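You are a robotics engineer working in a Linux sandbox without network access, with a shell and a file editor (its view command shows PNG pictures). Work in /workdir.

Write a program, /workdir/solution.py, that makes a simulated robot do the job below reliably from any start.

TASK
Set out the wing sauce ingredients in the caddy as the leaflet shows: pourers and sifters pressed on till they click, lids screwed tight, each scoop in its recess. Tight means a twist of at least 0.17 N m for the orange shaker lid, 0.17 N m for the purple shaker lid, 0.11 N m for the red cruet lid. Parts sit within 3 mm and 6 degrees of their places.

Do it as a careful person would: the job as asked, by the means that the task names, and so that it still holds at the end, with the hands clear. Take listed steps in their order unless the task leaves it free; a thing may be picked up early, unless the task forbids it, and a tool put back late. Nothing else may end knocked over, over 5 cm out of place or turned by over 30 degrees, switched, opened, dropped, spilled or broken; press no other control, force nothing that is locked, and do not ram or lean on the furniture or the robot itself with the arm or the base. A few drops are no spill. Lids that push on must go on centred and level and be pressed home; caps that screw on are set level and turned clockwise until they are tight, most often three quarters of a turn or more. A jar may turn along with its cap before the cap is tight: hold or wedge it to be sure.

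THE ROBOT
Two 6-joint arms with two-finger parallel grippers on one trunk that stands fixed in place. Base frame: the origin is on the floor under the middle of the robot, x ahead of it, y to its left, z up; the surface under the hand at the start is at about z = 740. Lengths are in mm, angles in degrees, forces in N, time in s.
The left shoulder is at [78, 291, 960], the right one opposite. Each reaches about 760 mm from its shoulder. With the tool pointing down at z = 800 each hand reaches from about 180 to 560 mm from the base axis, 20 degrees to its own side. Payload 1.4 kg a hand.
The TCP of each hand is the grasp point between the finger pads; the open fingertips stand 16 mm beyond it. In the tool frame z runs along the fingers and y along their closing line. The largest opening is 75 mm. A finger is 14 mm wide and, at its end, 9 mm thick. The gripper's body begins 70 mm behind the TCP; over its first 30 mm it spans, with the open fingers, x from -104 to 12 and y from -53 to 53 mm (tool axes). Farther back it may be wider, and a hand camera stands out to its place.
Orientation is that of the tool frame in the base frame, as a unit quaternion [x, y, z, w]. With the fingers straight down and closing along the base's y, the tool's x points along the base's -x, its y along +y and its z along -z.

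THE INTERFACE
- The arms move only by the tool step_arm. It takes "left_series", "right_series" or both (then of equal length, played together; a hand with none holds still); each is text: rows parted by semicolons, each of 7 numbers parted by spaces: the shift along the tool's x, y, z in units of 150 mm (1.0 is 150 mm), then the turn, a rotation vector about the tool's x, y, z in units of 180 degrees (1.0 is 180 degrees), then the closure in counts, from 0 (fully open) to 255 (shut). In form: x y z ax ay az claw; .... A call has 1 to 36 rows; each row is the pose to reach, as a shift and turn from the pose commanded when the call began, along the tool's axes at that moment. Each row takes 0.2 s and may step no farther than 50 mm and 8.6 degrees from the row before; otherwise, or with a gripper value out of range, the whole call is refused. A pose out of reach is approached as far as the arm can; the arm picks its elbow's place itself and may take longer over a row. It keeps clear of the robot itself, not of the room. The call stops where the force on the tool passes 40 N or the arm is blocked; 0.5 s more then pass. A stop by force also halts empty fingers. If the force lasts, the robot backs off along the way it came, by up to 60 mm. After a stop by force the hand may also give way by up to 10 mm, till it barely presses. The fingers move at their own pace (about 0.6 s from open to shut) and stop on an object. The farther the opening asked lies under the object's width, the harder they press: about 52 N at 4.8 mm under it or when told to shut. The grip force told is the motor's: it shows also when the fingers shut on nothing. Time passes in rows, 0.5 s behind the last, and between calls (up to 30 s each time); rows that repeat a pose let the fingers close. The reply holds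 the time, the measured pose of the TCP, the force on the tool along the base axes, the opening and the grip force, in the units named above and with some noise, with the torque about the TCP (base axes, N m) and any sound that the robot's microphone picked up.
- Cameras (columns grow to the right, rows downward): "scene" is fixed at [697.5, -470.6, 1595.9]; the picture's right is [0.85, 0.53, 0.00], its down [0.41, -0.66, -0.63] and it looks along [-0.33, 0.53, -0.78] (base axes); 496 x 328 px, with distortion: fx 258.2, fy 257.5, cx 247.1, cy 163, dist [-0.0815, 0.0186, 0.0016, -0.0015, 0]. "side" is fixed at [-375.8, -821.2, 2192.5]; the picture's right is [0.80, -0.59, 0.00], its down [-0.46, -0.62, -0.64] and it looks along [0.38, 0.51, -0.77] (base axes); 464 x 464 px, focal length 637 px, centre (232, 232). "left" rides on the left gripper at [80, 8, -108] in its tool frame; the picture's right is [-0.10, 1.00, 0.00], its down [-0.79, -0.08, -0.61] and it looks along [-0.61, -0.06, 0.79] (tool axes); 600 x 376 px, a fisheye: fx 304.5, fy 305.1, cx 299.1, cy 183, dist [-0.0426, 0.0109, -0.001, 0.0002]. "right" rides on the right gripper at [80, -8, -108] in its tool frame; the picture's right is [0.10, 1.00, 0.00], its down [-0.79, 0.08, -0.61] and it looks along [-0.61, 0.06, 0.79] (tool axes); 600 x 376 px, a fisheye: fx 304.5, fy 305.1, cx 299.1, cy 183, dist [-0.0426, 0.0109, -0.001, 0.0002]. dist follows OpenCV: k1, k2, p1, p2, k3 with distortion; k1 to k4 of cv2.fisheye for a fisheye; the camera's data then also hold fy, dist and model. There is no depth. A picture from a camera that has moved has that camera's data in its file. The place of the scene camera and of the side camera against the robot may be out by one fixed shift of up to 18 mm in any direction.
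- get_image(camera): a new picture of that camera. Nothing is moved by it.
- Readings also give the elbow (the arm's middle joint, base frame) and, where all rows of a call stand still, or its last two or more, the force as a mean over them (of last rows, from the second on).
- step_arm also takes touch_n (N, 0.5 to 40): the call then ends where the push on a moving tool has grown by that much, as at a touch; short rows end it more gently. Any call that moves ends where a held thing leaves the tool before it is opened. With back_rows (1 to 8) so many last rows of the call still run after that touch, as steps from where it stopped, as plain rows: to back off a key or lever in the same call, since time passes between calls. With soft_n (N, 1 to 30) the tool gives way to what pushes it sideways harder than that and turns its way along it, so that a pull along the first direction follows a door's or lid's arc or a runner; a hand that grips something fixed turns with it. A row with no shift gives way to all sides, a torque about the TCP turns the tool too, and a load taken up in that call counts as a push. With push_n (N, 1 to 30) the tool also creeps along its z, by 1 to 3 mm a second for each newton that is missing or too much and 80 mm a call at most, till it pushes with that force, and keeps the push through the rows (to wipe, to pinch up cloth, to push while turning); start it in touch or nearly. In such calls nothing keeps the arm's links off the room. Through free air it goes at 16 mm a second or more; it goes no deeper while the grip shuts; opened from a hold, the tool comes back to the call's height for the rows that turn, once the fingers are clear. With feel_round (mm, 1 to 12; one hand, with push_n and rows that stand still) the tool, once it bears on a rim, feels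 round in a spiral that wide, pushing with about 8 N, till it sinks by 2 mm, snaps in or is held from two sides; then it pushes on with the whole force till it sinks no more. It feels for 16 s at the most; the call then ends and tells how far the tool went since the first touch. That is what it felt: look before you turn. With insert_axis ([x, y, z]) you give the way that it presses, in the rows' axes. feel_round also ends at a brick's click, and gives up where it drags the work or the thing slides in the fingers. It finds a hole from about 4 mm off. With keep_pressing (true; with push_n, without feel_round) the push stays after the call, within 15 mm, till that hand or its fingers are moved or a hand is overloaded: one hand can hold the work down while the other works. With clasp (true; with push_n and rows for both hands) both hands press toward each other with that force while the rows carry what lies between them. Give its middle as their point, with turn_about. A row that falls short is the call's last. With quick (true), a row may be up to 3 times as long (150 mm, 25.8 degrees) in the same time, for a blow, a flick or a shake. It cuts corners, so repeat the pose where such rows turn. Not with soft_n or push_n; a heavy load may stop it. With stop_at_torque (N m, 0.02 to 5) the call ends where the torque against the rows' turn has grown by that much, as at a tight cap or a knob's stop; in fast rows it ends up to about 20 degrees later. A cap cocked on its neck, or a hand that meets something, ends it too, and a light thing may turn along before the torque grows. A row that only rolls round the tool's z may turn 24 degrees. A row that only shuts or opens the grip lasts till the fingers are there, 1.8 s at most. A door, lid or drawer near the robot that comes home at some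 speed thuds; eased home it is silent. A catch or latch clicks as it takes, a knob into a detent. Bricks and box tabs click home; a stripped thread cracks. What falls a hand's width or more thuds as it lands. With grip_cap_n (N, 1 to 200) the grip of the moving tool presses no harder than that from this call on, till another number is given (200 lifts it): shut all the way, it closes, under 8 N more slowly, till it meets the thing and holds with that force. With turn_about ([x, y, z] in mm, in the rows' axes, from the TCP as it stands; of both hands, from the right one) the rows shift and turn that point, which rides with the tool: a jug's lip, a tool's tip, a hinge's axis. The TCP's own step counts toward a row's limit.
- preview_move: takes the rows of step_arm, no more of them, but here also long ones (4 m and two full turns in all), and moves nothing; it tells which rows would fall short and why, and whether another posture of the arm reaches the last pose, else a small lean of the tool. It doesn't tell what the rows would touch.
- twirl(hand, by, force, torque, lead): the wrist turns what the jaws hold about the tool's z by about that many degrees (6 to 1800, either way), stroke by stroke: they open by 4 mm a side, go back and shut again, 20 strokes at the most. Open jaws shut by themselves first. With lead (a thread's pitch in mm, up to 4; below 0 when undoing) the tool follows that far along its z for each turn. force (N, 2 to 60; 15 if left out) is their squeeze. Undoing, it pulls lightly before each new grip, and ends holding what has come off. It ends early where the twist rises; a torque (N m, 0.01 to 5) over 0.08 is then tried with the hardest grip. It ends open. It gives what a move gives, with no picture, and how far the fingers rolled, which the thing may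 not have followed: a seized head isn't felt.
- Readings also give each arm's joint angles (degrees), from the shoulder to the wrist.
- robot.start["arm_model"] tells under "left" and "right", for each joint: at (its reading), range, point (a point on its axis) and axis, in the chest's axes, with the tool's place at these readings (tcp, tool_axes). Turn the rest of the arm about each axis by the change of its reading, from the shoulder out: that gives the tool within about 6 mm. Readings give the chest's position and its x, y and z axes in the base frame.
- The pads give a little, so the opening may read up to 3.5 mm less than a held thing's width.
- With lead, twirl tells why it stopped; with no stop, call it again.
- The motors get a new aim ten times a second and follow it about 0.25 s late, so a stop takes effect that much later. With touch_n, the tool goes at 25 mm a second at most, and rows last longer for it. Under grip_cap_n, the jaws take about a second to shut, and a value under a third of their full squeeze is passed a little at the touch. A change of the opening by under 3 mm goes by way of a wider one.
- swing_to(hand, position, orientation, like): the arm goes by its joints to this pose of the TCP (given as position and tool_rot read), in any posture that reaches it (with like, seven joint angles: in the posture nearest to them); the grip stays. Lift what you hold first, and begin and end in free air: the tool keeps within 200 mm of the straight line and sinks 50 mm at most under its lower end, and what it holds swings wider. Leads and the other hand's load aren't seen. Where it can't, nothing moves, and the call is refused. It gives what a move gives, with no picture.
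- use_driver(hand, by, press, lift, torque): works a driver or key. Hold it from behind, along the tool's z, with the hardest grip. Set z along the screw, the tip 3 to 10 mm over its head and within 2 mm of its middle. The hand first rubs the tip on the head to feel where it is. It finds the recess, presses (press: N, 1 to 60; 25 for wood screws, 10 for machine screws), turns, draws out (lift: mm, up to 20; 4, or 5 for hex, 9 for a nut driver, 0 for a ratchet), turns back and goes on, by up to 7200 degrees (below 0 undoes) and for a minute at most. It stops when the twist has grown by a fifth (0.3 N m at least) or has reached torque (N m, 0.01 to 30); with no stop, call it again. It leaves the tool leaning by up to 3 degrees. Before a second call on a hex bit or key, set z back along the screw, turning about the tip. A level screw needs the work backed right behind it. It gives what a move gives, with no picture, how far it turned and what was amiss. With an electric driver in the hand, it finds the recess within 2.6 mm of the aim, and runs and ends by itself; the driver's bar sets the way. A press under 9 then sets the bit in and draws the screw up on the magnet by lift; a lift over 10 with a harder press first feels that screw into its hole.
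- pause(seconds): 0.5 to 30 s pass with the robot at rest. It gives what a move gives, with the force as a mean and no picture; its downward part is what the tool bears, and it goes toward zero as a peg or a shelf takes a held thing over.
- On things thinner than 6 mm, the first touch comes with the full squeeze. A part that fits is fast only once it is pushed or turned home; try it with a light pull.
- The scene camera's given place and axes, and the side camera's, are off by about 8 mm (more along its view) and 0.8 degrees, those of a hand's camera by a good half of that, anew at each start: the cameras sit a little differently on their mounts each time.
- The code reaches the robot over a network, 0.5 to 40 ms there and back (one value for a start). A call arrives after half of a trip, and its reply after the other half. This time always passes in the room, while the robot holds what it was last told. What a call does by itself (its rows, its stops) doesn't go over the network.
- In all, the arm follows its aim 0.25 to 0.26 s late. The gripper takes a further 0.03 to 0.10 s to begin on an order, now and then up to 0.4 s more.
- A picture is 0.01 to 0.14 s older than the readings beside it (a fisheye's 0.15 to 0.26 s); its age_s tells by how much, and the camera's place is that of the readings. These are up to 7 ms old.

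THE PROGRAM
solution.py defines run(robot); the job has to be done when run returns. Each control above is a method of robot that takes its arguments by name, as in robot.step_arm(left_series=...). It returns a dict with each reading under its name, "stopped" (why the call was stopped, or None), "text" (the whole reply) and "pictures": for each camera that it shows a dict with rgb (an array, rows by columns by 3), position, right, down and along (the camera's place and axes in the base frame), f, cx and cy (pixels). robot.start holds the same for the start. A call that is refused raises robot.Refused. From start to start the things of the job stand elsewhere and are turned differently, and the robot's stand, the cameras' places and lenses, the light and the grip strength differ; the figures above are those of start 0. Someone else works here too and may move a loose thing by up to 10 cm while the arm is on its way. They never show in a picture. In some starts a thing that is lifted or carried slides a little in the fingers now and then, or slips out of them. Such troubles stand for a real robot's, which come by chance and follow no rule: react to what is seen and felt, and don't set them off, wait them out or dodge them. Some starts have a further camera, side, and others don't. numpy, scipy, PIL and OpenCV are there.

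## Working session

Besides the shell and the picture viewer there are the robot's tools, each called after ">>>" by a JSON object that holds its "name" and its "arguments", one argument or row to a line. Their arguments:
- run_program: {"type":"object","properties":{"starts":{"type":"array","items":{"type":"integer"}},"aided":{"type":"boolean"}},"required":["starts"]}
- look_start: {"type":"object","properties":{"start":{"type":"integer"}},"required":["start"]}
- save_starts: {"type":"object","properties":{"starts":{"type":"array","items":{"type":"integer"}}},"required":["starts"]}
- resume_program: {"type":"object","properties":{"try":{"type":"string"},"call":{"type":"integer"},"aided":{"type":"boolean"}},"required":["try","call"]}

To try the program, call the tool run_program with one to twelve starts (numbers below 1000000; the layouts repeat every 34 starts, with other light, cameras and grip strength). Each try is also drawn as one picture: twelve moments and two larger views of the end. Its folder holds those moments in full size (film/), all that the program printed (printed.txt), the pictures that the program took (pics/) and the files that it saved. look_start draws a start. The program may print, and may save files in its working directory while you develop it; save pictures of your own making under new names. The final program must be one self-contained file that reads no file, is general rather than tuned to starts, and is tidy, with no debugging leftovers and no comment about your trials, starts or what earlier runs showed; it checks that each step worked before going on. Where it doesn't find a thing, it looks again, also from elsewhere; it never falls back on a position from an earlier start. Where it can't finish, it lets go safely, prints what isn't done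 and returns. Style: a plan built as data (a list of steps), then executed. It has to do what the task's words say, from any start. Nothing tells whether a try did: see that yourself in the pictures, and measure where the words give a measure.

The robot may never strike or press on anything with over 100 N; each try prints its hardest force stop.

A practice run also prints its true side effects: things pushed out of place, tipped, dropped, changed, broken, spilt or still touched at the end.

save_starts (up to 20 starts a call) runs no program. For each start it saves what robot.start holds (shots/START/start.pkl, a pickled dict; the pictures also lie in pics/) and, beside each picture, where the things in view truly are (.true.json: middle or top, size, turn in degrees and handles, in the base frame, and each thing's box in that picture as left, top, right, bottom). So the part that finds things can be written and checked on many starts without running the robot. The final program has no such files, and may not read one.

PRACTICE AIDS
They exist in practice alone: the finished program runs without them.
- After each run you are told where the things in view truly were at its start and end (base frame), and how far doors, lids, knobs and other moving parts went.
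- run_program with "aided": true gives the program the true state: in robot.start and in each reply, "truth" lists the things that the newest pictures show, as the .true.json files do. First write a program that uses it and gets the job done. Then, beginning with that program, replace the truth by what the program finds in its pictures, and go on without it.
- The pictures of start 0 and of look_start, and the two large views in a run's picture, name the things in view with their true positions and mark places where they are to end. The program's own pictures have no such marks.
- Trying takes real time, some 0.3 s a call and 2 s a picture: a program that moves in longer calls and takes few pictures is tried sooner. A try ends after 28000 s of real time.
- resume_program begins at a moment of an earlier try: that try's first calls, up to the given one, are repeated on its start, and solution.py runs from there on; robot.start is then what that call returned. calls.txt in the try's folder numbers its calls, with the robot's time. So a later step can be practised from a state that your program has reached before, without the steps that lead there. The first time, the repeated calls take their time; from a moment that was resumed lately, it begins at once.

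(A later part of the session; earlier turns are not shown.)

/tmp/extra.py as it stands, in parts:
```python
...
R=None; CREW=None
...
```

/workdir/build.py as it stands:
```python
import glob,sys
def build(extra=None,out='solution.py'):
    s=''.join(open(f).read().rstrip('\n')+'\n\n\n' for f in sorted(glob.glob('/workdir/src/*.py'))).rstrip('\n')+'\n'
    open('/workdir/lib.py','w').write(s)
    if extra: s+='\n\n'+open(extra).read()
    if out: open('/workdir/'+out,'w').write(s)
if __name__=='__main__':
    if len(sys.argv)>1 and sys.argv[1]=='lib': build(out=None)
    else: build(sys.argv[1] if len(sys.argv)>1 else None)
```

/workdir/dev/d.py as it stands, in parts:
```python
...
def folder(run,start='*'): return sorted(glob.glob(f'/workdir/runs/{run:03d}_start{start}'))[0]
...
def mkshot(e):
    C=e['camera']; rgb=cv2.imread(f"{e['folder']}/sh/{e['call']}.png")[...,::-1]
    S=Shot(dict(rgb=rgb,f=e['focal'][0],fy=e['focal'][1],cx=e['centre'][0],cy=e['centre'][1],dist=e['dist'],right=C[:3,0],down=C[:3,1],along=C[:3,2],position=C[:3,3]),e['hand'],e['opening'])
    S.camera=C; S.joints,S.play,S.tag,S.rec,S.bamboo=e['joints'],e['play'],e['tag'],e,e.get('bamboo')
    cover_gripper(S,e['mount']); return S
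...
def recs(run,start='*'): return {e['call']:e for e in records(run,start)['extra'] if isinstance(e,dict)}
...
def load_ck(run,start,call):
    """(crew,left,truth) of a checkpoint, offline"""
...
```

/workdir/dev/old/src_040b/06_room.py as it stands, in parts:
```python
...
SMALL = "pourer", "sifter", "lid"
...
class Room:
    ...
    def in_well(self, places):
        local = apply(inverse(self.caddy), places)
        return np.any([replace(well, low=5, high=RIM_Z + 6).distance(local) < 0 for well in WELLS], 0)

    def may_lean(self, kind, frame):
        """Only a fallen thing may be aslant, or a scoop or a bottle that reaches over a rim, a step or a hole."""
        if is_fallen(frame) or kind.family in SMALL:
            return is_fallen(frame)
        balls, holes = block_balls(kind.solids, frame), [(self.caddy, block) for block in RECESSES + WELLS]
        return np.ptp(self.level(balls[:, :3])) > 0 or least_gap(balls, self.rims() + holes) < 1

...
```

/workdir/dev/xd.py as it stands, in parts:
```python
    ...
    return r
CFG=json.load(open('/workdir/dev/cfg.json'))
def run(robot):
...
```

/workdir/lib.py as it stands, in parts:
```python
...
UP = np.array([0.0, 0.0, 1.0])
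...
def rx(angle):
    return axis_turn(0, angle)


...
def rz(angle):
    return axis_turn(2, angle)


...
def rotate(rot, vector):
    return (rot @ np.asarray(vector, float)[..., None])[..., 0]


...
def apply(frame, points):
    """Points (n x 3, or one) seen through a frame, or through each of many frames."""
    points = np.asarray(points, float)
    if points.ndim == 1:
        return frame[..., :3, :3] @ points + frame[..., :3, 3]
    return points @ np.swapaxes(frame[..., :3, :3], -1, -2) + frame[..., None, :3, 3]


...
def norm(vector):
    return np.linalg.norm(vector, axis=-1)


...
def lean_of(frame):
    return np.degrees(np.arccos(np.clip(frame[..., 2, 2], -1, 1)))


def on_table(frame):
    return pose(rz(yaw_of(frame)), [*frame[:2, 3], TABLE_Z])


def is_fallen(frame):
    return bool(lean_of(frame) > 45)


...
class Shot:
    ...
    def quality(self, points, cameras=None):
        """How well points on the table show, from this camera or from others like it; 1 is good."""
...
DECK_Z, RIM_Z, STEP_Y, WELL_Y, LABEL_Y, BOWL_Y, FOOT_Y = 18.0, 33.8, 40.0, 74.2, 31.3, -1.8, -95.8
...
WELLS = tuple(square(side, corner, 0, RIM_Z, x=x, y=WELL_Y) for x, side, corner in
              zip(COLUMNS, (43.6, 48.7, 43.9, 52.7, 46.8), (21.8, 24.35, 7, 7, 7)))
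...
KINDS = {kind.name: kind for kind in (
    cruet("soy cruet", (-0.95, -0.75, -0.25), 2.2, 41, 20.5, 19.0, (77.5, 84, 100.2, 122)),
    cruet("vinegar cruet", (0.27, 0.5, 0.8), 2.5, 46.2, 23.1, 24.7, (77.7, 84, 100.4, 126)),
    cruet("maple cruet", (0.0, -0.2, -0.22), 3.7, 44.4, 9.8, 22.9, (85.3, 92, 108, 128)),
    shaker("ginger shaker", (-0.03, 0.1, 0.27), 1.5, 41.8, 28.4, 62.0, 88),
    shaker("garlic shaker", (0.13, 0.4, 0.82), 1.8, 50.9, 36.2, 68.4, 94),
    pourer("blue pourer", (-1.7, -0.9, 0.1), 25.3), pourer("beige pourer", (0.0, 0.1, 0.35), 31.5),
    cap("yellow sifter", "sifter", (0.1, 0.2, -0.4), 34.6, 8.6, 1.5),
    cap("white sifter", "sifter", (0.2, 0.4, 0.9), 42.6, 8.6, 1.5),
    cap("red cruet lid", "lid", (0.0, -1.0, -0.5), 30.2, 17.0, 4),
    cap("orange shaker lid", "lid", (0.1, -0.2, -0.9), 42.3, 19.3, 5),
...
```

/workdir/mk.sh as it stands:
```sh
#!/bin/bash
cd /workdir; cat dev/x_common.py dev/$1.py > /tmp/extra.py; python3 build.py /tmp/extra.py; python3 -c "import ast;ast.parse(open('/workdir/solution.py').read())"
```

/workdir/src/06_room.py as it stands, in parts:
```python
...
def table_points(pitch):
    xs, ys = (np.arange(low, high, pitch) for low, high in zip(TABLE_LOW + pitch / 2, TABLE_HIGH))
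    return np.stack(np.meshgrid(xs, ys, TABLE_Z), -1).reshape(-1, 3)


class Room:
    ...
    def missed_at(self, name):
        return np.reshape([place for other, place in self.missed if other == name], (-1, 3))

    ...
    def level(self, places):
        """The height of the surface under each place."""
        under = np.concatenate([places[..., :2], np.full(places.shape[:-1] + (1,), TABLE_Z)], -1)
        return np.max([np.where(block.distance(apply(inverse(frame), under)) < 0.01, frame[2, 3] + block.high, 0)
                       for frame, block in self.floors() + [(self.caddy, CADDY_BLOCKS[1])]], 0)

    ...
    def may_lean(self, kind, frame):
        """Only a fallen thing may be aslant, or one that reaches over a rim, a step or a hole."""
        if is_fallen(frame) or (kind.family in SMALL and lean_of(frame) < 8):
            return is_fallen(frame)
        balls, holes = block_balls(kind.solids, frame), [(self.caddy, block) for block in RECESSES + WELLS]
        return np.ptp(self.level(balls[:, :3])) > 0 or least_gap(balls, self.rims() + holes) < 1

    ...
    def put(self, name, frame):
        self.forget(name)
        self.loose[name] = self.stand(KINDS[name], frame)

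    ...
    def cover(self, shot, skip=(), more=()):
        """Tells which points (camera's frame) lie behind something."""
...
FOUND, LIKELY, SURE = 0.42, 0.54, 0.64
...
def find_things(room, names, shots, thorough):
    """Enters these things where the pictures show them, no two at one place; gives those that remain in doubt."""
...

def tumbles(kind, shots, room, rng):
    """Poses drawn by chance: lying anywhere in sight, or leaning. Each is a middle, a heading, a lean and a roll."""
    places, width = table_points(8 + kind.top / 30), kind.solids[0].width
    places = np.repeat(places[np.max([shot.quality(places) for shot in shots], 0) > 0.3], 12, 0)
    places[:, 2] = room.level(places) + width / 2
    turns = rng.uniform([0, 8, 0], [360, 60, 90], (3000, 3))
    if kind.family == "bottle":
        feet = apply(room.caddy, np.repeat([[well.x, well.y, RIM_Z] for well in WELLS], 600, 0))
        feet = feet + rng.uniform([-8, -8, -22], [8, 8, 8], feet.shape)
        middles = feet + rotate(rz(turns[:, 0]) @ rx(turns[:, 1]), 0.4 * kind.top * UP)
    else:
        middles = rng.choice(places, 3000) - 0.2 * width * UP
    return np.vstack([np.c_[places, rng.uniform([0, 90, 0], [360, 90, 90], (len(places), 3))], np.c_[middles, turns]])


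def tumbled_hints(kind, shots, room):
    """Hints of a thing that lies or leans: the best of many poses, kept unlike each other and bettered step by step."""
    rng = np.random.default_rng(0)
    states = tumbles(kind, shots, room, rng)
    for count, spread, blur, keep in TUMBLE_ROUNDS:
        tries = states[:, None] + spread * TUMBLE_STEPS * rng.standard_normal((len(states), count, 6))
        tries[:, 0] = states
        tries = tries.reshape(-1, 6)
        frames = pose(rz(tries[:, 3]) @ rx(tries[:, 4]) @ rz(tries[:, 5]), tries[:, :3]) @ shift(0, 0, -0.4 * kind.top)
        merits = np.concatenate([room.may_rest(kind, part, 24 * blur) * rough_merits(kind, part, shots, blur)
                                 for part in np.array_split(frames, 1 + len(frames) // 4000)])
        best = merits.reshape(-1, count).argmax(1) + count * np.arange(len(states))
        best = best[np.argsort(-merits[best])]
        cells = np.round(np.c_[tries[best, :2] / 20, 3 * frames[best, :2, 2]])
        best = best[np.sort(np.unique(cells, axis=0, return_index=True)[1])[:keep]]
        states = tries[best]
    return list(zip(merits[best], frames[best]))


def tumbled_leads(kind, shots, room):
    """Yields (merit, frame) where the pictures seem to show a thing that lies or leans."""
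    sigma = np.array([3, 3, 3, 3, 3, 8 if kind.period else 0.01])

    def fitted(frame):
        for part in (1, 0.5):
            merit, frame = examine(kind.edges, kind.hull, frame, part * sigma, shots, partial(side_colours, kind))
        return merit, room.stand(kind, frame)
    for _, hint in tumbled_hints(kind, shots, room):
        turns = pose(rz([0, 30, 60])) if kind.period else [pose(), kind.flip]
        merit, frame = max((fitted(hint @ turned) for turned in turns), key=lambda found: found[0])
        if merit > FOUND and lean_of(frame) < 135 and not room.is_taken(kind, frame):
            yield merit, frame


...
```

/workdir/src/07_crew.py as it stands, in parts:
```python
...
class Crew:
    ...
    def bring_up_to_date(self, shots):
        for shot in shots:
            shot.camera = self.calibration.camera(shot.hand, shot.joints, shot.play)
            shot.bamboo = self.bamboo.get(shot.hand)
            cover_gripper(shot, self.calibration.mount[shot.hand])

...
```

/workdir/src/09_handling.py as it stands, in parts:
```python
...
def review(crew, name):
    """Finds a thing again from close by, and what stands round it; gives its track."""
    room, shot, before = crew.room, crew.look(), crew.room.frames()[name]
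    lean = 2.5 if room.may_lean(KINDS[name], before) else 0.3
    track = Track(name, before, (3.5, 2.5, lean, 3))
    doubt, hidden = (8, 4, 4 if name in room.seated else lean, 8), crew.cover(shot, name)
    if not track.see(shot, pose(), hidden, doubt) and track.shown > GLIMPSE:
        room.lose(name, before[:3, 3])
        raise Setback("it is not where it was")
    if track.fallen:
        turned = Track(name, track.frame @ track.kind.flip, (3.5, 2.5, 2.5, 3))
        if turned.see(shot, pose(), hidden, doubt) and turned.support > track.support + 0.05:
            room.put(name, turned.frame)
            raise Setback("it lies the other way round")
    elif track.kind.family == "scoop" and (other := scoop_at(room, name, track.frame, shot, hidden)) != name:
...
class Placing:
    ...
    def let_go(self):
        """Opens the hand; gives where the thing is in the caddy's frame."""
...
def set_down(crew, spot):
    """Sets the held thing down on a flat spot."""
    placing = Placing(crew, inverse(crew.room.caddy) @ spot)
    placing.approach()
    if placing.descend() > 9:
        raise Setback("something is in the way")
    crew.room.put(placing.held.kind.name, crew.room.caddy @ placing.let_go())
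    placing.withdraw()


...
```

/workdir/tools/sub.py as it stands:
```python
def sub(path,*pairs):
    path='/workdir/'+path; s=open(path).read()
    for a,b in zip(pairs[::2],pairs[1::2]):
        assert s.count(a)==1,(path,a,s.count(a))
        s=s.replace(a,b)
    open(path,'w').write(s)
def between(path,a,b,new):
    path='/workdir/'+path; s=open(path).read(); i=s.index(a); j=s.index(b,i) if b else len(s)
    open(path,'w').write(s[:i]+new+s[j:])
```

```bash
cd /workdir && PYTHONPATH=$PYTHONPATH:/workdir/tools python3 - <<'E'
from sub import sub, between
between('src/06_room.py','def tumbles(','def tumbled_hints','''def tumbles(kind, shots, room, rng):
    """Poses drawn by chance, each a middle, a heading, a lean and a roll: lying in sight, or leaning in a well."""
    places = table_points(8 + kind.top / 30)
    places = np.repeat(places[np.max([shot.quality(places) for shot in shots], 0) > 0.3], 12, 0)
    places[:, 2] = room.level(places) + kind.solids[0].width / 2
    lying = np.c_[places, rng.uniform([0, 90, 0], [360, 90, 90], places.shape)]
    feet = apply(room.caddy, np.repeat([[well.x, well.y, RIM_Z] for well in WELLS], 600, 0))
    feet, turns = (rng.uniform(*span, feet.shape) for span in ((feet - (8, 8, 22), feet + 8), ((0, 8, 0), (360, 60, 90))))
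    leaning = np.c_[feet + rotate(rz(turns[:, 0]) @ rx(turns[:, 1]), 0.4 * kind.top * UP), turns]
    return lying if kind.family in SMALL else np.vstack([lying, leaning])


''')
sub('src/06_room.py',"""    feet, turns = (rng.uniform(*span, feet.shape) for span in ((feet - (8, 8, 22), feet + 8), ((0, 8, 0), (360, 60, 90))))
""","""    feet, turns = rng.uniform(feet - (8, 8, 22), feet + 8), rng.uniform([0, 8, 0], [360, 60, 90], feet.shape)
""",
"        if merit > FOUND and lean_of(frame) < 135 and not","        if merit > FOUND and 78 * (kind.family in SMALL) <= lean_of(frame) < 135 and not",
'''        if is_fallen(frame) or (kind.family in SMALL and lean_of(frame) < 8):
            return is_fallen(frame)
''','''        if is_fallen(frame) or kind.family in SMALL:
            return lean_of(frame) > 8
''',
'''        """Only a fallen thing may be aslant, or one that reaches over a rim, a step or a hole."""''','''        """Only a thing that clearly is may be aslant, or a scoop or bottle that reaches over a rim, a step or a hole."""''')
sub('src/09_handling.py',"    doubt, hidden = (8, 4, 4 if name in room.seated else lean, 8), crew.cover(shot, name)\n",
"    upset = name in room.seated or len(room.missed_at(name))\n    doubt, hidden = (8, 4, 5 if upset else lean, 8), crew.cover(shot, name)\n",
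"    crew.room.put(placing.held.kind.name, crew.room.caddy @ placing.let_go())\n",
"    frame = crew.room.caddy @ placing.let_go()\n    crew.room.put(placing.held.kind.name, frame if is_fallen(frame) else on_table(frame))\n")
E
awk 'length>120{print FILENAME": "FNR}' src/*.py; sed -n 68,110p src/06_room.py; cat dev/plantest.py | head -40
```

```text
src/06_room.py: 74

    def in_well(self, places):
        local = apply(inverse(self.caddy), places)
        return np.any([replace(well, high=RIM_Z + 6).distance(local) < 0 for well in WELLS], 0)

    def may_lean(self, kind, frame):
        """Only a thing that clearly is may be aslant, or a scoop or bottle that reaches over a rim, a step or a hole."""
        if is_fallen(frame) or kind.family in SMALL:
            return lean_of(frame) > 8
        balls, holes = block_balls(kind.solids, frame), [(self.caddy, block) for block in RECESSES + WELLS]
        return np.ptp(self.level(balls[:, :3])) > 0 or least_gap(balls, self.rims() + holes) < 1

    def stand(self, kind, frame):
        """A measured pose, set on the surface under it, unless the thing lies or is caught on a rim or in a well."""
        if is_fallen(frame):
            return frame @ pose(rz(-wrap(np.degrees(np.arctan2(frame[2, 0], frame[2, 1])), 45)))
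        leans = self.may_lean(kind, frame)
        if kind.family != "scoop":
            if (kind.family == "bottle" and self.in_well(frame[:3, 3])) or (leans and lean_of(frame) > 4):
                return frame
            leans = False
        yaw, pitch = np.degrees(np.arctan2([frame[1, 0], frame[2, 1]], [frame[0, 0], frame[2, 2]]))
        return pose(rz(yaw) @ rx(pitch * leans), [*frame[:2, 3], self.level(apply(frame, 0.3 * kind.top * UP))])

    def put(self, name, frame):
        self.forget(name)
        self.loose[name] = self.stand(KINDS[name], frame)

    def card(self):
        """The leaflet; while it is not found, all the room that it may take."""
        foot, width = (shift(560, 0, TABLE_Z), 3000) if self.leaflet is None else (self.leaflet, CARD_WIDTH + 8)
        return foot @ pose(ry(CARD_LEAN)), Block(200, width, 0, -100, CARD_HEIGHT + 5, x=98)

    def things(self, skip=()):
        return [(frame, block) for name, frame in self.frames(skip).items() for block in KINDS[name].solids]

    def rims(self):
        return [(tray, TRAY_RIM) for tray in self.trays]

    def walls(self, skip=()):
        """All that stands up from the floors."""
        return self.rims() + [self.card(), (self.caddy, CADDY_BLOCKS[1])] + self.things(skip)

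from d import *
def room_of(l):
    st,mount,loose,trays,leaf=pickle.load(open(f'/workdir/dev/rooms/{l}.pkl','rb')); cal=Calibration(); cal.state,cal.mount=st,mount
    room=Room(cal); room.loose,room.trays,room.leaflet=dict(loose),trays,leaf; return room
def plan(l):
    room=room_of(l); rng=np.random.default_rng(0); t=time.time(); out=[f'layout {l} n={len(room.loose)} caddy {room.calibration.state[-3:]}']
    P=arrange(room)
    for step in P:
        if step.stage>1 and step.name in room.loose:
            later=room.imagine(seats_of([o for o in PLAN if o.stage<step.stage])); a,b=effort(later,step)[0],effort(room,step)[0]
            if a>b+DETOUR:
                c,h,spot=choose_way(room,step.name,hold_costs(later,step.name,room.caddy@seats_of(PLAN)[step.name]),rng,later)
                out.append(f'  forward {step.name} {a:.1f} {b:.1f} -> {c:.1f} {h} {None if spot is None else spot[:3,3]}')
                if spot is not None: room.put(step.name,spot)
    line='  '
    for stage in range(0,6):
        steps=[s for s in P if s.stage==stage]
        while steps:
            step=most_urgent(room,steps); steps.remove(step); seat=seats_of(PLAN)[step.name]; txt=step.name.replace('half ','h').replace('tablespoon','TB').replace('teaspoon','ts').split()[0][:6]+':'
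            if step.name in room.loose:
                for k in range(3):
                    c,h,spot=choose_way(room,step.name,hold_costs(room,step.name,room.caddy@seat,step.exacting),rng)
                    txt+=f'{h[0]}{c:.1f}'
                    if spot is None: break
                    txt+='>'; room.vacated.append(room.loose[step.name][:3,3]); room.put(step.name,spot)
                room.vacated.append(room.loose[step.name][:3,3])
            room.forget(step.name); room.seated[step.name]=seat
            if stage==4:
                try: c,h,tilt,a,b=choose_strokes(room,step.name); txt+=f'[{h[0]}{c:.1f} t{tilt} s{a-b:.0f}]'
                except Setback: txt+='[NONE]'
            line+=txt+' '
    out.append(line+f' ({time.time()-t:.0f}s)'); return '\n'.join(out)
if __name__=='__main__':
    for l in sys.argv[1:]: print(plan(int(l)),flush=True)
```

```bash
cd /workdir && PYTHONPATH=$PYTHONPATH:/workdir/tools python3 - <<'E'
from sub import sub, between
sub('src/06_room.py',"replace(well, high=RIM_Z + 6)","replace(well, low=5, high=RIM_Z + 6)",
'''"""Only a thing that clearly is may be aslant, or a scoop or bottle that reaches over a rim, a step or a hole."""''','''"""A thing is aslant if it clearly shows so; a scoop or bottle may be where it reaches over a rim or a hole."""''')
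import json
modes={str(l):dict(drop=["bottle","pourer","lid"],only=["blue pourer","beige pourer"]+["red cruet lid"]*(l%2),rounds=1) for l in (23,26,16,17,18,19,20,21)}
json.dump(dict(calls=1050,seed=100,modes=modes),open('dev/cfg.json','w'))
E
ls dev/*.py | tr '\n' ' '; grep -n "find_things" dev/*.py | grep -v lib.py | cut -c1-200 | head; ls runs | tail -30 | tr '\n' ' '
```

```text
dev/base.py dev/bundle.py dev/caddyfit.py dev/colours.py dev/d.py dev/det.py dev/errfit.py dev/errfit2.py dev/fingers.py dev/lost.py dev/plantest.py dev/rec.py dev/refit.py dev/sfm.py dev/sfm2.py dev/shapefit.py dev/stats.py dev/sv.py dev/t1.py dev/t2.py dev/traytest.py dev/tum.py dev/tumdbg.py dev/tumtest.py dev/x1.py dev/x10.py dev/x11.py dev/x2.py dev/x3.py dev/x4.py dev/x5.py dev/x6.py dev/x7.py dev/x8.py dev/x9.py dev/x_common.py dev/x_common_old.py dev/xd.py dev/xf.py dev/xg.py dev/xp.py dev/det.py:15:    t=time.time(); find_furniture(room,shots); t1=time.time(); find_things(room,list(KINDS),shots); t2=time.time(); lib.weigh_up=w
038_start61 038_start64 038_start65 038_start73 038_start74 038_start81 038_start86 038_start88 039_start1000 039_start1001 039_start1002 039_start1003 039_start1004 039_start1005 039_start1006 039_start1007 039_start1008 039_start1009 040_start1002 040_start1009 040_start200 040_start201 040_start204 040_start205 040_start206 040_start207 040_start208 040_start211 040_start214 040_start216 
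```

```bash
cd /workdir && ./p2 <<'E'
# survey regression with the changed edge model, on stored survey pictures
for s in (200,201,204,205,206,207,208,211,214,216)[PART::2]:
    import glob
    c=min(int(x.split('/')[-1][:-4]) for x in glob.glob(folder(40,s)+'/ck/[0-9]*.pkl'))
    crew,left,truth=load_ck(40,s,c); R=recs(40,s); shots=[mkshot(R[k]) for k in sorted(R) if k<=c]; crew.bring_up_to_date(shots)
    old=dict(crew.room.loose); room=crew.room; room.loose={}; t=time.process_time()
    doubt=find_things(room,list(KINDS),shots,False)
    if doubt: d2=find_things(room,doubt,shots,True)
    print(s,len(shots),'doubt',doubt,d2 if doubt else '','maxdiff',max(norm((room.loose[n]-old[n])[:3,3]) if n in room.loose else 999 for n in old).__round__(1),'t%.0f'%(time.process_time()-t),flush=True)
E
./mk.sh xd
```

```text
200 39 doubt ['ginger shaker'] ['ginger shaker'] maxdiff 4.3 t174
204 39 doubt []  maxdiff 2.1 t109
206 22 doubt []  maxdiff 0.0 t99
208 20 doubt []  maxdiff 0.0 t83
214 23 doubt []  maxdiff 0.0 t84
201 23 doubt []  maxdiff 0.0 t85
205 22 doubt []  maxdiff 0.0 t75
207 22 doubt []  maxdiff 0.0 t68
211 30 doubt []  maxdiff 1.7 t106
216 22 doubt []  maxdiff 0.0 t100
```

```bash
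cd /workdir && cp -r src dev/old/src_041
```

```text
(no output)
```

>>> {"name": "run_program", "arguments": {
  "starts": [1009,26,220,221,222,223,224,225],
  "aided": true
}}

```text
start 1009: the program ran to its end; ended at 1639 s after 736 calls; force stops 0; side effects: none; picture: runs/041_start1009/film.png
truly, at the start (base frame, mm): bamboo caddy middle [344.0, 29.0, 757.0], turned -91.0 degrees; soy cruet middle [508.0, 165.0, 801.0], turned -109.0 degrees; vinegar cruet middle [387.0, 307.0, 807.0], turned -113.0 degrees; ginger shaker middle [378.0, 442.0, 788.0], turned 126.0 degrees; garlic shaker middle [288.0, 357.0, 791.0], turned 176.0 degrees; maple cruet middle [260.0, 442.0, 808.0], turned 103.0 degrees; half tablespoon scoop middle [570.0, -301.0, 748.0], turned -178.0 degrees; half teaspoon scoop middle [562.0, -443.0, 748.0], turned -58.0 degrees; teaspoon scoop middle [269.0, -282.0, 752.0], turned -91.0 degrees; tablespoon scoop middle [328.0, -340.0, 754.0], turned -89.0 degrees; blue pourer middle [518.0, -142.0, 754.0], turned 151.0 degrees; beige pourer middle [183.0, -124.0, 754.0], turned -36.0 degrees; yellow sifter middle [304.0, -217.0, 749.0], turned -121.0 degrees; orange shaker lid middle [453.0, -325.0, 754.0], turned -91.0 degrees; white sifter middle [506.0, 7.0, 745.0], turned 139.0 degrees; purple shaker lid middle [454.0, -237.0, 754.0], turned -91.0 degrees
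truly, at the end (base frame, mm): bamboo caddy middle [344.0, 29.0, 757.0], turned -91.0 degrees; soy cruet middle [418.0, 154.0, 811.0], turned -110.0 degrees; vinegar cruet middle [418.0, 91.0, 813.0], turned -176.0 degrees; ginger shaker middle [418.0, 31.0, 794.0], turned 90.0 degrees; garlic shaker middle [416.0, -35.0, 797.0], turned 89.0 degrees; maple cruet middle [415.0, -102.0, 814.0], turned -1.0 degrees; half tablespoon scoop middle [570.0, -301.0, 748.0], turned -178.0 degrees; half teaspoon scoop middle [562.0, -443.0, 748.0], turned -58.0 degrees; teaspoon scoop middle [269.0, -282.0, 752.0], turned -91.0 degrees; tablespoon scoop middle [328.0, -340.0, 754.0], turned -89.0 degrees; blue pourer middle [418.0, 154.0, 876.0], turned -122.0 degrees; beige pourer middle [418.0, 91.0, 880.0], turned 1.0 degrees; yellow sifter middle [304.0, -217.0, 749.0], turned -121.0 degrees; orange shaker lid middle [453.0, -325.0, 754.0], turned -91.0 degrees; white sifter middle [506.0, 7.0, 745.0], turned 139.0 degrees; purple shaker lid middle [454.0, -236.0, 754.0], turned -91.0 degrees
layout 23 soy 0 -2 0 y0 t0|vinegar 1 -1 0 y0 t0|ginger 0 0 0 y1 t0|garlic 0 -1 0 y0 t0|maple 1 -1 0 y0 t0|blue 0 -2 0 y0 t0|beige 1 -1 0 y0 t0|
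ginger shaker: dropped
garlic shaker: dropped
vinegar cruet: dropped
maple cruet: dropped
maple cruet: stopped in row 7 (left hand): the held thing left the tool; the commanded pose is now the measure
blue pourer: dropped
beige pourer: dropped
red cruet lid: dropped
red cruet lid: no hand can bring it there
LEFT ['yellow', 'white', 'red', 'purple', 'orange', 'hTB', 'hts', 'ts', 'TB'] calls 736 cpu 681

start 26: the program ran to its end; ended at 1073 s after 499 calls; force stops 0; side effects: none; picture: runs/041_start26/film.png
truly, at the start (base frame, mm): bamboo caddy middle [485.0, 74.0, 757.0], turned -89.0 degrees; soy cruet middle [727.0, 315.0, 801.0], turned 168.0 degrees; vinegar cruet middle [525.0, 443.0, 807.0], turned 166.0 degrees; ginger shaker middle [422.0, 426.0, 788.0], turned 113.0 degrees; garlic shaker middle [393.0, 561.0, 787.0], turned -6.0 degrees; maple cruet middle [658.0, 18.0, 804.0], turned 76.0 degrees; half tablespoon scoop middle [437.0, -173.0, 752.0], turned -90.0 degrees; half teaspoon scoop middle [517.0, -436.0, 741.0], turned -29.0 degrees; teaspoon scoop middle [436.0, -227.0, 752.0], turned -90.0 degrees; tablespoon scoop middle [391.0, -407.0, 750.0], turned 78.0 degrees; blue pourer middle [683.0, -66.0, 754.0], turned 164.0 degrees; beige pourer middle [600.0, -258.0, 758.0], turned -63.0 degrees; yellow sifter middle [325.0, -217.0, 745.0], turned -143.0 degrees; orange shaker lid middle [723.0, -331.0, 750.0], turned 50.0 degrees; white sifter middle [601.0, -162.0, 749.0], turned -164.0 degrees; purple shaker lid middle [714.0, -232.0, 750.0], turned -8.0 degrees
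truly, at the end (base frame, mm): bamboo caddy middle [485.0, 74.0, 757.0], turned -89.0 degrees; soy cruet middle [678.0, 228.0, 761.0], turned 92.0 degrees; vinegar cruet middle [558.0, 140.0, 813.0], turned 134.0 degrees; ginger shaker middle [559.0, 77.0, 794.0], turned 91.0 degrees; garlic shaker middle [560.0, 11.0, 797.0], turned -89.0 degrees; maple cruet middle [696.0, -35.0, 762.0], turned 91.0 degrees; half tablespoon scoop middle [437.0, -173.0, 752.0], turned -90.0 degrees; half teaspoon scoop middle [517.0, -436.0, 741.0], turned -29.0 degrees; teaspoon scoop middle [436.0, -227.0, 752.0], turned -90.0 degrees; tablespoon scoop middle [391.0, -407.0, 750.0], turned 78.0 degrees; blue pourer middle [694.0, -105.0, 754.0], turned 154.0 degrees; beige pourer middle [558.0, 140.0, 880.0], turned -33.0 degrees; yellow sifter middle [325.0, -217.0, 745.0], turned -143.0 degrees; orange shaker lid middle [723.0, -331.0, 750.0], turned 50.0 degrees; white sifter middle [601.0, -162.0, 749.0], turned -164.0 degrees; purple shaker lid middle [714.0, -232.0, 750.0], turned -8.0 degrees
layout 26 vinegar -1 0 0 y0 t0|ginger 1 0 0 y0 t0|garlic 1 0 0 y0 t0|beige -1 0 0 y-0 t0|
ginger shaker: dropped
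garlic shaker: dropped
vinegar cruet: dropped
soy cruet: dropped
soy cruet: no hand can bring it there
maple cruet: dropped
maple cruet: it is nowhere in sight
beige pourer: dropped
beige pourer: it does not click
LEFT ['soy', 'maple', 'blue', 'yellow', 'white', 'red', 'purple', 'orange', 'hTB', 'hts', 'ts', 'TB'] calls 499 cpu 497

start 220: the program ran to its end; ended at 1670 s after 734 calls; force stops 0; side effects: none; picture: runs/041_start220/film.png
truly, at the start (base frame, mm): bamboo caddy middle [388.0, 144.0, 757.0], turned -179.0 degrees; soy cruet middle [460.0, 674.0, 801.0], turned -168.0 degrees; vinegar cruet middle [358.0, 620.0, 803.0], turned 142.0 degrees; ginger shaker middle [267.0, 301.0, 784.0], turned 14.0 degrees; garlic shaker middle [475.0, 491.0, 791.0], turned -170.0 degrees; maple cruet middle [376.0, 399.0, 808.0], turned 169.0 degrees; half tablespoon scoop middle [337.0, -73.0, 752.0], turned -90.0 degrees; half teaspoon scoop middle [228.0, -58.0, 748.0], turned 2.0 degrees; teaspoon scoop middle [336.0, -127.0, 752.0], turned -90.0 degrees; tablespoon scoop middle [494.0, -319.0, 750.0], turned 94.0 degrees; blue pourer middle [409.0, -2.0, 754.0], turned 29.0 degrees; beige pourer middle [614.0, -88.0, 754.0], turned 127.0 degrees; yellow sifter middle [352.0, -327.0, 745.0], turned 88.0 degrees; orange shaker lid middle [296.0, -242.0, 754.0], turned 67.0 degrees; white sifter middle [510.0, -211.0, 749.0], turned 105.0 degrees; purple shaker lid middle [502.0, -102.0, 754.0], turned -168.0 degrees
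truly, at the end (base frame, mm): bamboo caddy middle [388.0, 144.0, 757.0], turned -179.0 degrees; soy cruet middle [516.0, 73.0, 811.0], turned 116.0 degrees; vinegar cruet middle [453.0, 73.0, 813.0], turned 66.0 degrees; ginger shaker middle [393.0, 69.0, 794.0], turned -89.0 degrees; garlic shaker middle [327.0, 69.0, 797.0], turned -178.0 degrees; maple cruet middle [260.0, 66.0, 814.0], turned 91.0 degrees; half tablespoon scoop middle [337.0, -73.0, 752.0], turned -90.0 degrees; half teaspoon scoop middle [228.0, -58.0, 748.0], turned 2.0 degrees; teaspoon scoop middle [336.0, -127.0, 752.0], turned -90.0 degrees; tablespoon scoop middle [494.0, -319.0, 750.0], turned 94.0 degrees; blue pourer middle [488.0, 50.0, 788.0], turned -29.0 degrees; beige pourer middle [453.0, 73.0, 880.0], turned -137.0 degrees; yellow sifter middle [352.0, -327.0, 745.0], turned 88.0 degrees; orange shaker lid middle [296.0, -242.0, 754.0], turned 67.0 degrees; white sifter middle [510.0, -211.0, 749.0], turned 105.0 degrees; purple shaker lid middle [502.0, -102.0, 754.0], turned -168.0 degrees
layout 16 soy -1 -1 0 y0 t0|vinegar 0 -2 0 y0 t0|ginger -1 1 0 y0 t0|garlic -1 0 0 y1 t0|maple 0 2 0 y0 t0|beige 0 -2 0 y0 t0|
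ginger shaker: dropped
vinegar cruet: dropped
soy cruet: dropped
garlic shaker: dropped
maple cruet: dropped
beige pourer: dropped
blue pourer: dropped
blue pourer: it is nowhere in sight
LEFT ['blue', 'yellow', 'white', 'red', 'purple', 'orange', 'hTB', 'hts', 'ts', 'TB'] calls 734 cpu 735

start 221: the program ran to its end; ended at 2309 s after 999 calls; force stops 0; side effects: none; picture: runs/041_start221/film.png
truly, at the start (base frame, mm): bamboo caddy middle [337.0, 64.0, 757.0], turned -100.0 degrees; soy cruet middle [373.0, 382.0, 805.0], turned 165.0 degrees; vinegar cruet middle [281.0, 553.0, 803.0], turned 42.0 degrees; ginger shaker middle [525.0, 328.0, 788.0], turned 3.0 degrees; garlic shaker middle [471.0, 418.0, 791.0], turned -29.0 degrees; maple cruet middle [593.0, 430.0, 804.0], turned -59.0 degrees; half tablespoon scoop middle [337.0, -173.0, 752.0], turned -90.0 degrees; half teaspoon scoop middle [275.0, -328.0, 752.0], turned -64.0 degrees; teaspoon scoop middle [621.0, -264.0, 748.0], turned 0.0 degrees; tablespoon scoop middle [352.0, -241.0, 754.0], turned -80.0 degrees; blue pourer middle [358.0, -344.0, 758.0], turned 87.0 degrees; beige pourer middle [570.0, -405.0, 754.0], turned 74.0 degrees; yellow sifter middle [484.0, -410.0, 745.0], turned 77.0 degrees; orange shaker lid middle [322.0, -420.0, 750.0], turned -159.0 degrees; white sifter middle [455.0, -172.0, 749.0], turned -90.0 degrees; purple shaker lid middle [561.0, -9.0, 750.0], turned -12.0 degrees
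truly, at the end (base frame, mm): bamboo caddy middle [337.0, 64.0, 757.0], turned -100.0 degrees; soy cruet middle [430.0, 176.0, 811.0], turned -137.0 degrees; vinegar cruet middle [421.0, 115.0, 813.0], turned -49.0 degrees; ginger shaker middle [411.0, 55.0, 794.0], turned -10.0 degrees; garlic shaker middle [400.0, -12.0, 797.0], turned -100.0 degrees; maple cruet middle [389.0, -76.0, 814.0], turned -101.0 degrees; half tablespoon scoop middle [337.0, -173.0, 752.0], turned -90.0 degrees; half teaspoon scoop middle [275.0, -328.0, 752.0], turned -64.0 degrees; teaspoon scoop middle [621.0, -264.0, 748.0], turned 0.0 degrees; tablespoon scoop middle [352.0, -241.0, 754.0], turned -80.0 degrees; blue pourer middle [578.0, -186.0, 752.0], turned 150.0 degrees; beige pourer middle [421.0, 115.0, 880.0], turned 121.0 degrees; yellow sifter middle [484.0, -410.0, 745.0], turned 77.0 degrees; orange shaker lid middle [322.0, -420.0, 750.0], turned -159.0 degrees; white sifter middle [455.0, -171.0, 749.0], turned -90.0 degrees; purple shaker lid middle [528.0, -77.0, 750.0], turned -3.0 degrees
layout 17 soy -1 -2 0 y0 t0|vinegar -1 0 0 y-0 t0|ginger -1 0 0 y0 t0|garlic 1 1 0 y0 t0|maple 0 1 0 y-1 t0|beige -1 0 0 y0 t0|
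ginger shaker: dropped
soy cruet: stopped in row 7 (left hand): the held thing left the tool; the commanded pose is now the measured 
soy cruet: dropped
garlic shaker: stopped in row 7 (left hand): the held thing left the tool; the commanded pose is now the measu
garlic shaker: dropped
vinegar cruet: dropped
maple cruet: dropped
blue pourer: dropped
blue pourer: no hand can bring it there
beige pourer: dropped
beige pourer: it is not where it was
red cruet lid: dropped
red cruet lid: the hold does not suit the place
LEFT ['blue', 'yellow', 'white', 'purple', 'orange', 'hTB', 'hts', 'ts', 'TB'] calls 999 cpu 936

start 222: the program ran to its end; ended at 2072 s after 825 calls; force stops 0; side effects: none; picture: runs/041_start222/film.png
truly, at the start (base frame, mm): bamboo caddy middle [400.0, 160.0, 757.0], turned -90.0 degrees; soy cruet middle [475.0, 662.0, 801.0], turned -52.0 degrees; vinegar cruet middle [465.0, 402.0, 807.0], turned 7.0 degrees; ginger shaker middle [238.0, 138.0, 784.0], turned -157.0 degrees; garlic shaker middle [496.0, 481.0, 791.0], turned -169.0 degrees; maple cruet middle [613.0, 452.0, 804.0], turned 123.0 degrees; half tablespoon scoop middle [322.0, -313.0, 748.0], turned 105.0 degrees; half teaspoon scoop middle [217.0, -55.0, 748.0], turned -177.0 degrees; teaspoon scoop middle [489.0, -294.0, 751.0], turned 126.0 degrees; tablespoon scoop middle [363.0, -203.0, 754.0], turned 179.0 degrees; blue pourer middle [603.0, -279.0, 754.0], turned 129.0 degrees; beige pourer middle [245.0, 57.0, 754.0], turned -26.0 degrees; yellow sifter middle [424.0, -118.0, 749.0], turned 147.0 degrees; orange shaker lid middle [623.0, -202.0, 750.0], turned -134.0 degrees; white sifter middle [529.0, -88.0, 749.0], turned -77.0 degrees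; purple shaker lid middle [555.0, 174.0, 750.0], turned 69.0 degrees
truly, at the end (base frame, mm): bamboo caddy middle [400.0, 160.0, 757.0], turned -90.0 degrees; soy cruet middle [473.0, 286.0, 811.0], turned -91.0 degrees; vinegar cruet middle [475.0, 224.0, 813.0], turned -47.0 degrees; ginger shaker middle [474.0, 163.0, 794.0], turned -90.0 degrees; garlic shaker middle [474.0, 98.0, 797.0], turned -92.0 degrees; maple cruet middle [473.0, 32.0, 814.0], turned 90.0 degrees; half tablespoon scoop middle [322.0, -313.0, 748.0], turned 105.0 degrees; half teaspoon scoop middle [217.0, -55.0, 748.0], turned -177.0 degrees; teaspoon scoop middle [489.0, -294.0, 751.0], turned 126.0 degrees; tablespoon scoop middle [363.0, -203.0, 754.0], turned 179.0 degrees; blue pourer middle [372.0, -26.0, 758.0], turned -180.0 degrees; beige pourer middle [475.0, 224.0, 880.0], turned 103.0 degrees; yellow sifter middle [424.0, -118.0, 749.0], turned 147.0 degrees; orange shaker lid middle [623.0, -202.0, 750.0], turned -134.0 degrees; white sifter middle [529.0, -88.0, 749.0], turned -77.0 degrees; purple shaker lid middle [555.0, 174.0, 750.0], turned 69.0 degrees
layout 18 soy 0 -1 0 y-0 t0|vinegar 0 1 0 y0 t0|ginger 0 0 0 y0 t0|garlic -1 0 0 y-2 t0|maple -1 -1 0 y0 t0|beige 0 1 0 y-0 t0|
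red cruet lid: dropped
ginger shaker: dropped
ginger shaker: it is not where it was
garlic shaker: dropped
garlic shaker: it is not where it was
garlic shaker: it is not where it was
soy cruet: dropped
vinegar cruet: dropped
maple cruet: dropped
blue pourer: dropped
blue pourer: no hand can bring it there
beige pourer: dropped
LEFT ['blue', 'yellow', 'white', 'red', 'purple', 'orange', 'hTB', 'hts', 'ts', 'TB'] calls 825 cpu 1292

start 223: the program ran to its end; ended at 2416 s after 991 calls; force stops 0; side effects: cd sifter garlic on the floor; picture: runs/041_start223/film.png
truly, at the start (base frame, mm): bamboo caddy middle [483.0, 112.0, 757.0], turned -91.0 degrees; soy cruet middle [409.0, 350.0, 805.0], turned 86.0 degrees; vinegar cruet middle [521.0, 590.0, 803.0], turned 3.0 degrees; ginger shaker middle [517.0, 364.0, 788.0], turned 53.0 degrees; garlic shaker middle [489.0, 483.0, 791.0], turned -167.0 degrees; maple cruet middle [598.0, 421.0, 808.0], turned 60.0 degrees; half tablespoon scoop middle [437.0, -123.0, 752.0], turned -90.0 degrees; half teaspoon scoop middle [435.0, -287.0, 752.0], turned -90.0 degrees; teaspoon scoop middle [326.0, -58.0, 748.0], turned 10.0 degrees; tablespoon scoop middle [439.0, -233.0, 754.0], turned -90.0 degrees; blue pourer middle [495.0, -359.0, 754.0], turned -81.0 degrees; beige pourer middle [718.0, -331.0, 754.0], turned 126.0 degrees; yellow sifter middle [655.0, -353.0, 745.0], turned 37.0 degrees; orange shaker lid middle [700.0, -201.0, 750.0], turned 57.0 degrees; white sifter middle [645.0, 45.0, 745.0], turned 50.0 degrees; purple shaker lid middle [661.0, -38.0, 750.0], turned 142.0 degrees
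truly, at the end (base frame, mm): bamboo caddy middle [483.0, 112.0, 757.0], turned -91.0 degrees; soy cruet middle [559.0, 236.0, 811.0], turned 75.0 degrees; vinegar cruet middle [559.0, 174.0, 813.0], turned -42.0 degrees; ginger shaker middle [556.0, 114.0, 794.0], turned -92.0 degrees; garlic shaker middle [414.0, 39.0, 783.0], turned 176.0 degrees; maple cruet middle [554.0, -18.0, 814.0], turned 87.0 degrees; half tablespoon scoop middle [437.0, -123.0, 752.0], turned -90.0 degrees; half teaspoon scoop middle [435.0, -287.0, 752.0], turned -90.0 degrees; teaspoon scoop middle [326.0, -58.0, 748.0], turned 10.0 degrees; tablespoon scoop middle [439.0, -233.0, 754.0], turned -90.0 degrees; blue pourer middle [559.0, 236.0, 876.0], turned 28.0 degrees; beige pourer middle [507.0, 79.0, 772.0], turned -20.0 degrees; yellow sifter middle [655.0, -353.0, 745.0], turned 37.0 degrees; orange shaker lid middle [700.0, -201.0, 750.0], turned 57.0 degrees; white sifter middle [-469.0, 440.0, 5.0], turned 18.0 degrees; purple shaker lid middle [661.0, -38.0, 750.0], turned 142.0 degrees
layout 19 soy 1 0 0 y0 t0|vinegar 1 1 0 y0 t0|ginger 0 -1 0 y-1 t0|maple 0 -1 0 y-2 t0|blue 1 0 0 y0 t0|
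ginger shaker: dropped
garlic shaker: dropped
garlic shaker: it lies the other way round
garlic shaker: it is not where it was
garlic shaker: it is not where it was
garlic shaker: no hand can bring it there
soy cruet: dropped
vinegar cruet: dropped
maple cruet: dropped
maple cruet: it lies the other way round
maple cruet: it is not where it was
beige pourer: dropped
beige pourer: no hold is free
beige pourer: it is not where it was
beige pourer: no hand can bring it there
blue pourer: dropped
red cruet lid: dropped
LEFT ['garlic', 'beige', 'yellow', 'white', 'purple', 'orange', 'hTB', 'hts', 'ts', 'TB'] calls 991 cpu 1100

start 224: the program ran to its end; ended at 1795 s after 836 calls; force stops 0; side effects: none; picture: runs/041_start224/film.png
truly, at the start (base frame, mm): bamboo caddy middle [431.0, 163.0, 757.0], turned -79.0 degrees; soy cruet middle [476.0, 491.0, 805.0], turned 16.0 degrees; vinegar cruet middle [414.0, 542.0, 807.0], turned 93.0 degrees; ginger shaker middle [613.0, 172.0, 784.0], turned -117.0 degrees; garlic shaker middle [560.0, 660.0, 787.0], turned 20.0 degrees; maple cruet middle [359.0, 437.0, 808.0], turned -77.0 degrees; half tablespoon scoop middle [387.0, -73.0, 752.0], turned -90.0 degrees; half teaspoon scoop middle [385.0, -237.0, 752.0], turned -90.0 degrees; teaspoon scoop middle [486.0, -302.0, 748.0], turned -74.0 degrees; tablespoon scoop middle [389.0, -183.0, 754.0], turned -90.0 degrees; blue pourer middle [659.0, -88.0, 754.0], turned -138.0 degrees; beige pourer middle [513.0, -181.0, 758.0], turned 87.0 degrees; yellow sifter middle [321.0, -307.0, 745.0], turned -19.0 degrees; orange shaker lid middle [598.0, -300.0, 750.0], turned 16.0 degrees; white sifter middle [674.0, -164.0, 745.0], turned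 -163.0 degrees; purple shaker lid middle [618.0, 96.0, 750.0], turned 89.0 degrees
truly, at the end (base frame, mm): bamboo caddy middle [431.0, 163.0, 757.0], turned -79.0 degrees; soy cruet middle [480.0, 301.0, 811.0], turned -6.0 degrees; vinegar cruet middle [493.0, 240.0, 813.0], turned -104.0 degrees; ginger shaker middle [504.0, 180.0, 794.0], turned -79.0 degrees; garlic shaker middle [515.0, 114.0, 797.0], turned -167.0 degrees; maple cruet middle [528.0, 51.0, 814.0], turned -169.0 degrees; half tablespoon scoop middle [387.0, -73.0, 752.0], turned -90.0 degrees; half teaspoon scoop middle [385.0, -237.0, 752.0], turned -90.0 degrees; teaspoon scoop middle [486.0, -302.0, 748.0], turned -74.0 degrees; tablespoon scoop middle [389.0, -183.0, 754.0], turned -90.0 degrees; blue pourer middle [480.0, 301.0, 876.0], turned -58.0 degrees; beige pourer middle [493.0, 240.0, 880.0], turned 140.0 degrees; yellow sifter middle [321.0, -307.0, 745.0], turned -19.0 degrees; orange shaker lid middle [598.0, -300.0, 750.0], turned 16.0 degrees; white sifter middle [674.0, -164.0, 745.0], turned -163.0 degrees; purple shaker lid middle [618.0, 96.0, 750.0], turned 89.0 degrees
layout 20 soy 0 0 0 y-0 t0|vinegar 0 1 0 y-0 t0|ginger 0 1 0 y0 t0|garlic 1 -1 0 y2 t0|maple -1 0 0 y0 t0|blue 0 0 0 y-0 t0|beige 0 1 0 y-0 t0|
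ginger shaker: dropped
garlic shaker: dropped
soy cruet: dropped
vinegar cruet: stopped in row 7 (left hand): the held thing left the tool; the commanded pose is now the measu
vinegar cruet: dropped
vinegar cruet: no hold is free
maple cruet: dropped
blue pourer: dropped
beige pourer: dropped
beige pourer: it is not where it was
LEFT ['yellow', 'white', 'red', 'purple', 'orange', 'hTB', 'hts', 'ts', 'TB'] calls 836 cpu 725

start 225: the program ran to its end; ended at 2303 s after 939 calls; force stops 0; side effects: none; picture: runs/041_start225/film.png
truly, at the start (base frame, mm): bamboo caddy middle [400.0, 110.0, 757.0], turned -90.0 degrees; soy cruet middle [390.0, 408.0, 805.0], turned 152.0 degrees; vinegar cruet middle [359.0, 519.0, 807.0], turned 173.0 degrees; ginger shaker middle [250.0, 234.0, 784.0], turned -16.0 degrees; garlic shaker middle [437.0, 506.0, 791.0], turned 73.0 degrees; maple cruet middle [517.0, 421.0, 808.0], turned -68.0 degrees; half tablespoon scoop middle [337.0, -123.0, 752.0], turned -90.0 degrees; half teaspoon scoop middle [335.0, -287.0, 752.0], turned -90.0 degrees; teaspoon scoop middle [336.0, -177.0, 752.0], turned -90.0 degrees; tablespoon scoop middle [339.0, -233.0, 754.0], turned -90.0 degrees; blue pourer middle [545.0, -361.0, 754.0], turned -78.0 degrees; beige pourer middle [470.0, -201.0, 758.0], turned 106.0 degrees; yellow sifter middle [452.0, -377.0, 745.0], turned 117.0 degrees; orange shaker lid middle [615.0, -311.0, 750.0], turned 9.0 degrees; white sifter middle [576.0, 88.0, 745.0], turned 2.0 degrees; purple shaker lid middle [242.0, -48.0, 750.0], turned -34.0 degrees
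truly, at the end (base frame, mm): bamboo caddy middle [430.0, 133.0, 757.0], turned -91.0 degrees; soy cruet middle [506.0, 258.0, 811.0], turned 131.0 degrees; vinegar cruet middle [506.0, 196.0, 813.0], turned 82.0 degrees; ginger shaker middle [504.0, 134.0, 794.0], turned -91.0 degrees; garlic shaker middle [503.0, 68.0, 797.0], turned -1.0 degrees; maple cruet middle [501.0, 2.0, 814.0], turned -94.0 degrees; half tablespoon scoop middle [337.0, -123.0, 752.0], turned -90.0 degrees; half teaspoon scoop middle [335.0, -287.0, 752.0], turned -90.0 degrees; teaspoon scoop middle [336.0, -177.0, 752.0], turned -90.0 degrees; tablespoon scoop middle [339.0, -233.0, 754.0], turned -90.0 degrees; blue pourer middle [357.0, -77.0, 754.0], turned -68.0 degrees; beige pourer middle [433.0, 65.0, 768.0], turned 65.0 degrees; yellow sifter middle [452.0, -377.0, 745.0], turned 117.0 degrees; orange shaker lid middle [615.0, -311.0, 750.0], turned 9.0 degrees; white sifter middle [576.0, 88.0, 745.0], turned 2.0 degrees; purple shaker lid middle [242.0, -48.0, 750.0], turned -34.0 degrees
layout 21 soy 0 0 0 y-0 t0|vinegar 0 1 0 y0 t0|ginger 1 0 0 y0 t0|garlic 1 0 0 y0 t0|maple 1 -1 0 y-3 t0|
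ginger shaker: dropped
ginger shaker: the caddy does not show where it should be
garlic shaker: dropped
soy cruet: dropped
vinegar cruet: dropped
maple cruet: dropped
blue pourer: dropped
blue pourer: it is no longer under the hand
blue pourer: it is not where it was
blue pourer: it is not where it was
blue pourer: it is not where it was
beige pourer: dropped
beige pourer: it is not where it was
beige pourer: it is not where it was
beige pourer: no hand can bring it there
red cruet lid: dropped
LEFT ['blue', 'beige', 'yellow', 'white', 'purple', 'orange', 'hTB', 'hts', 'ts', 'TB'] calls 939 cpu 986
```

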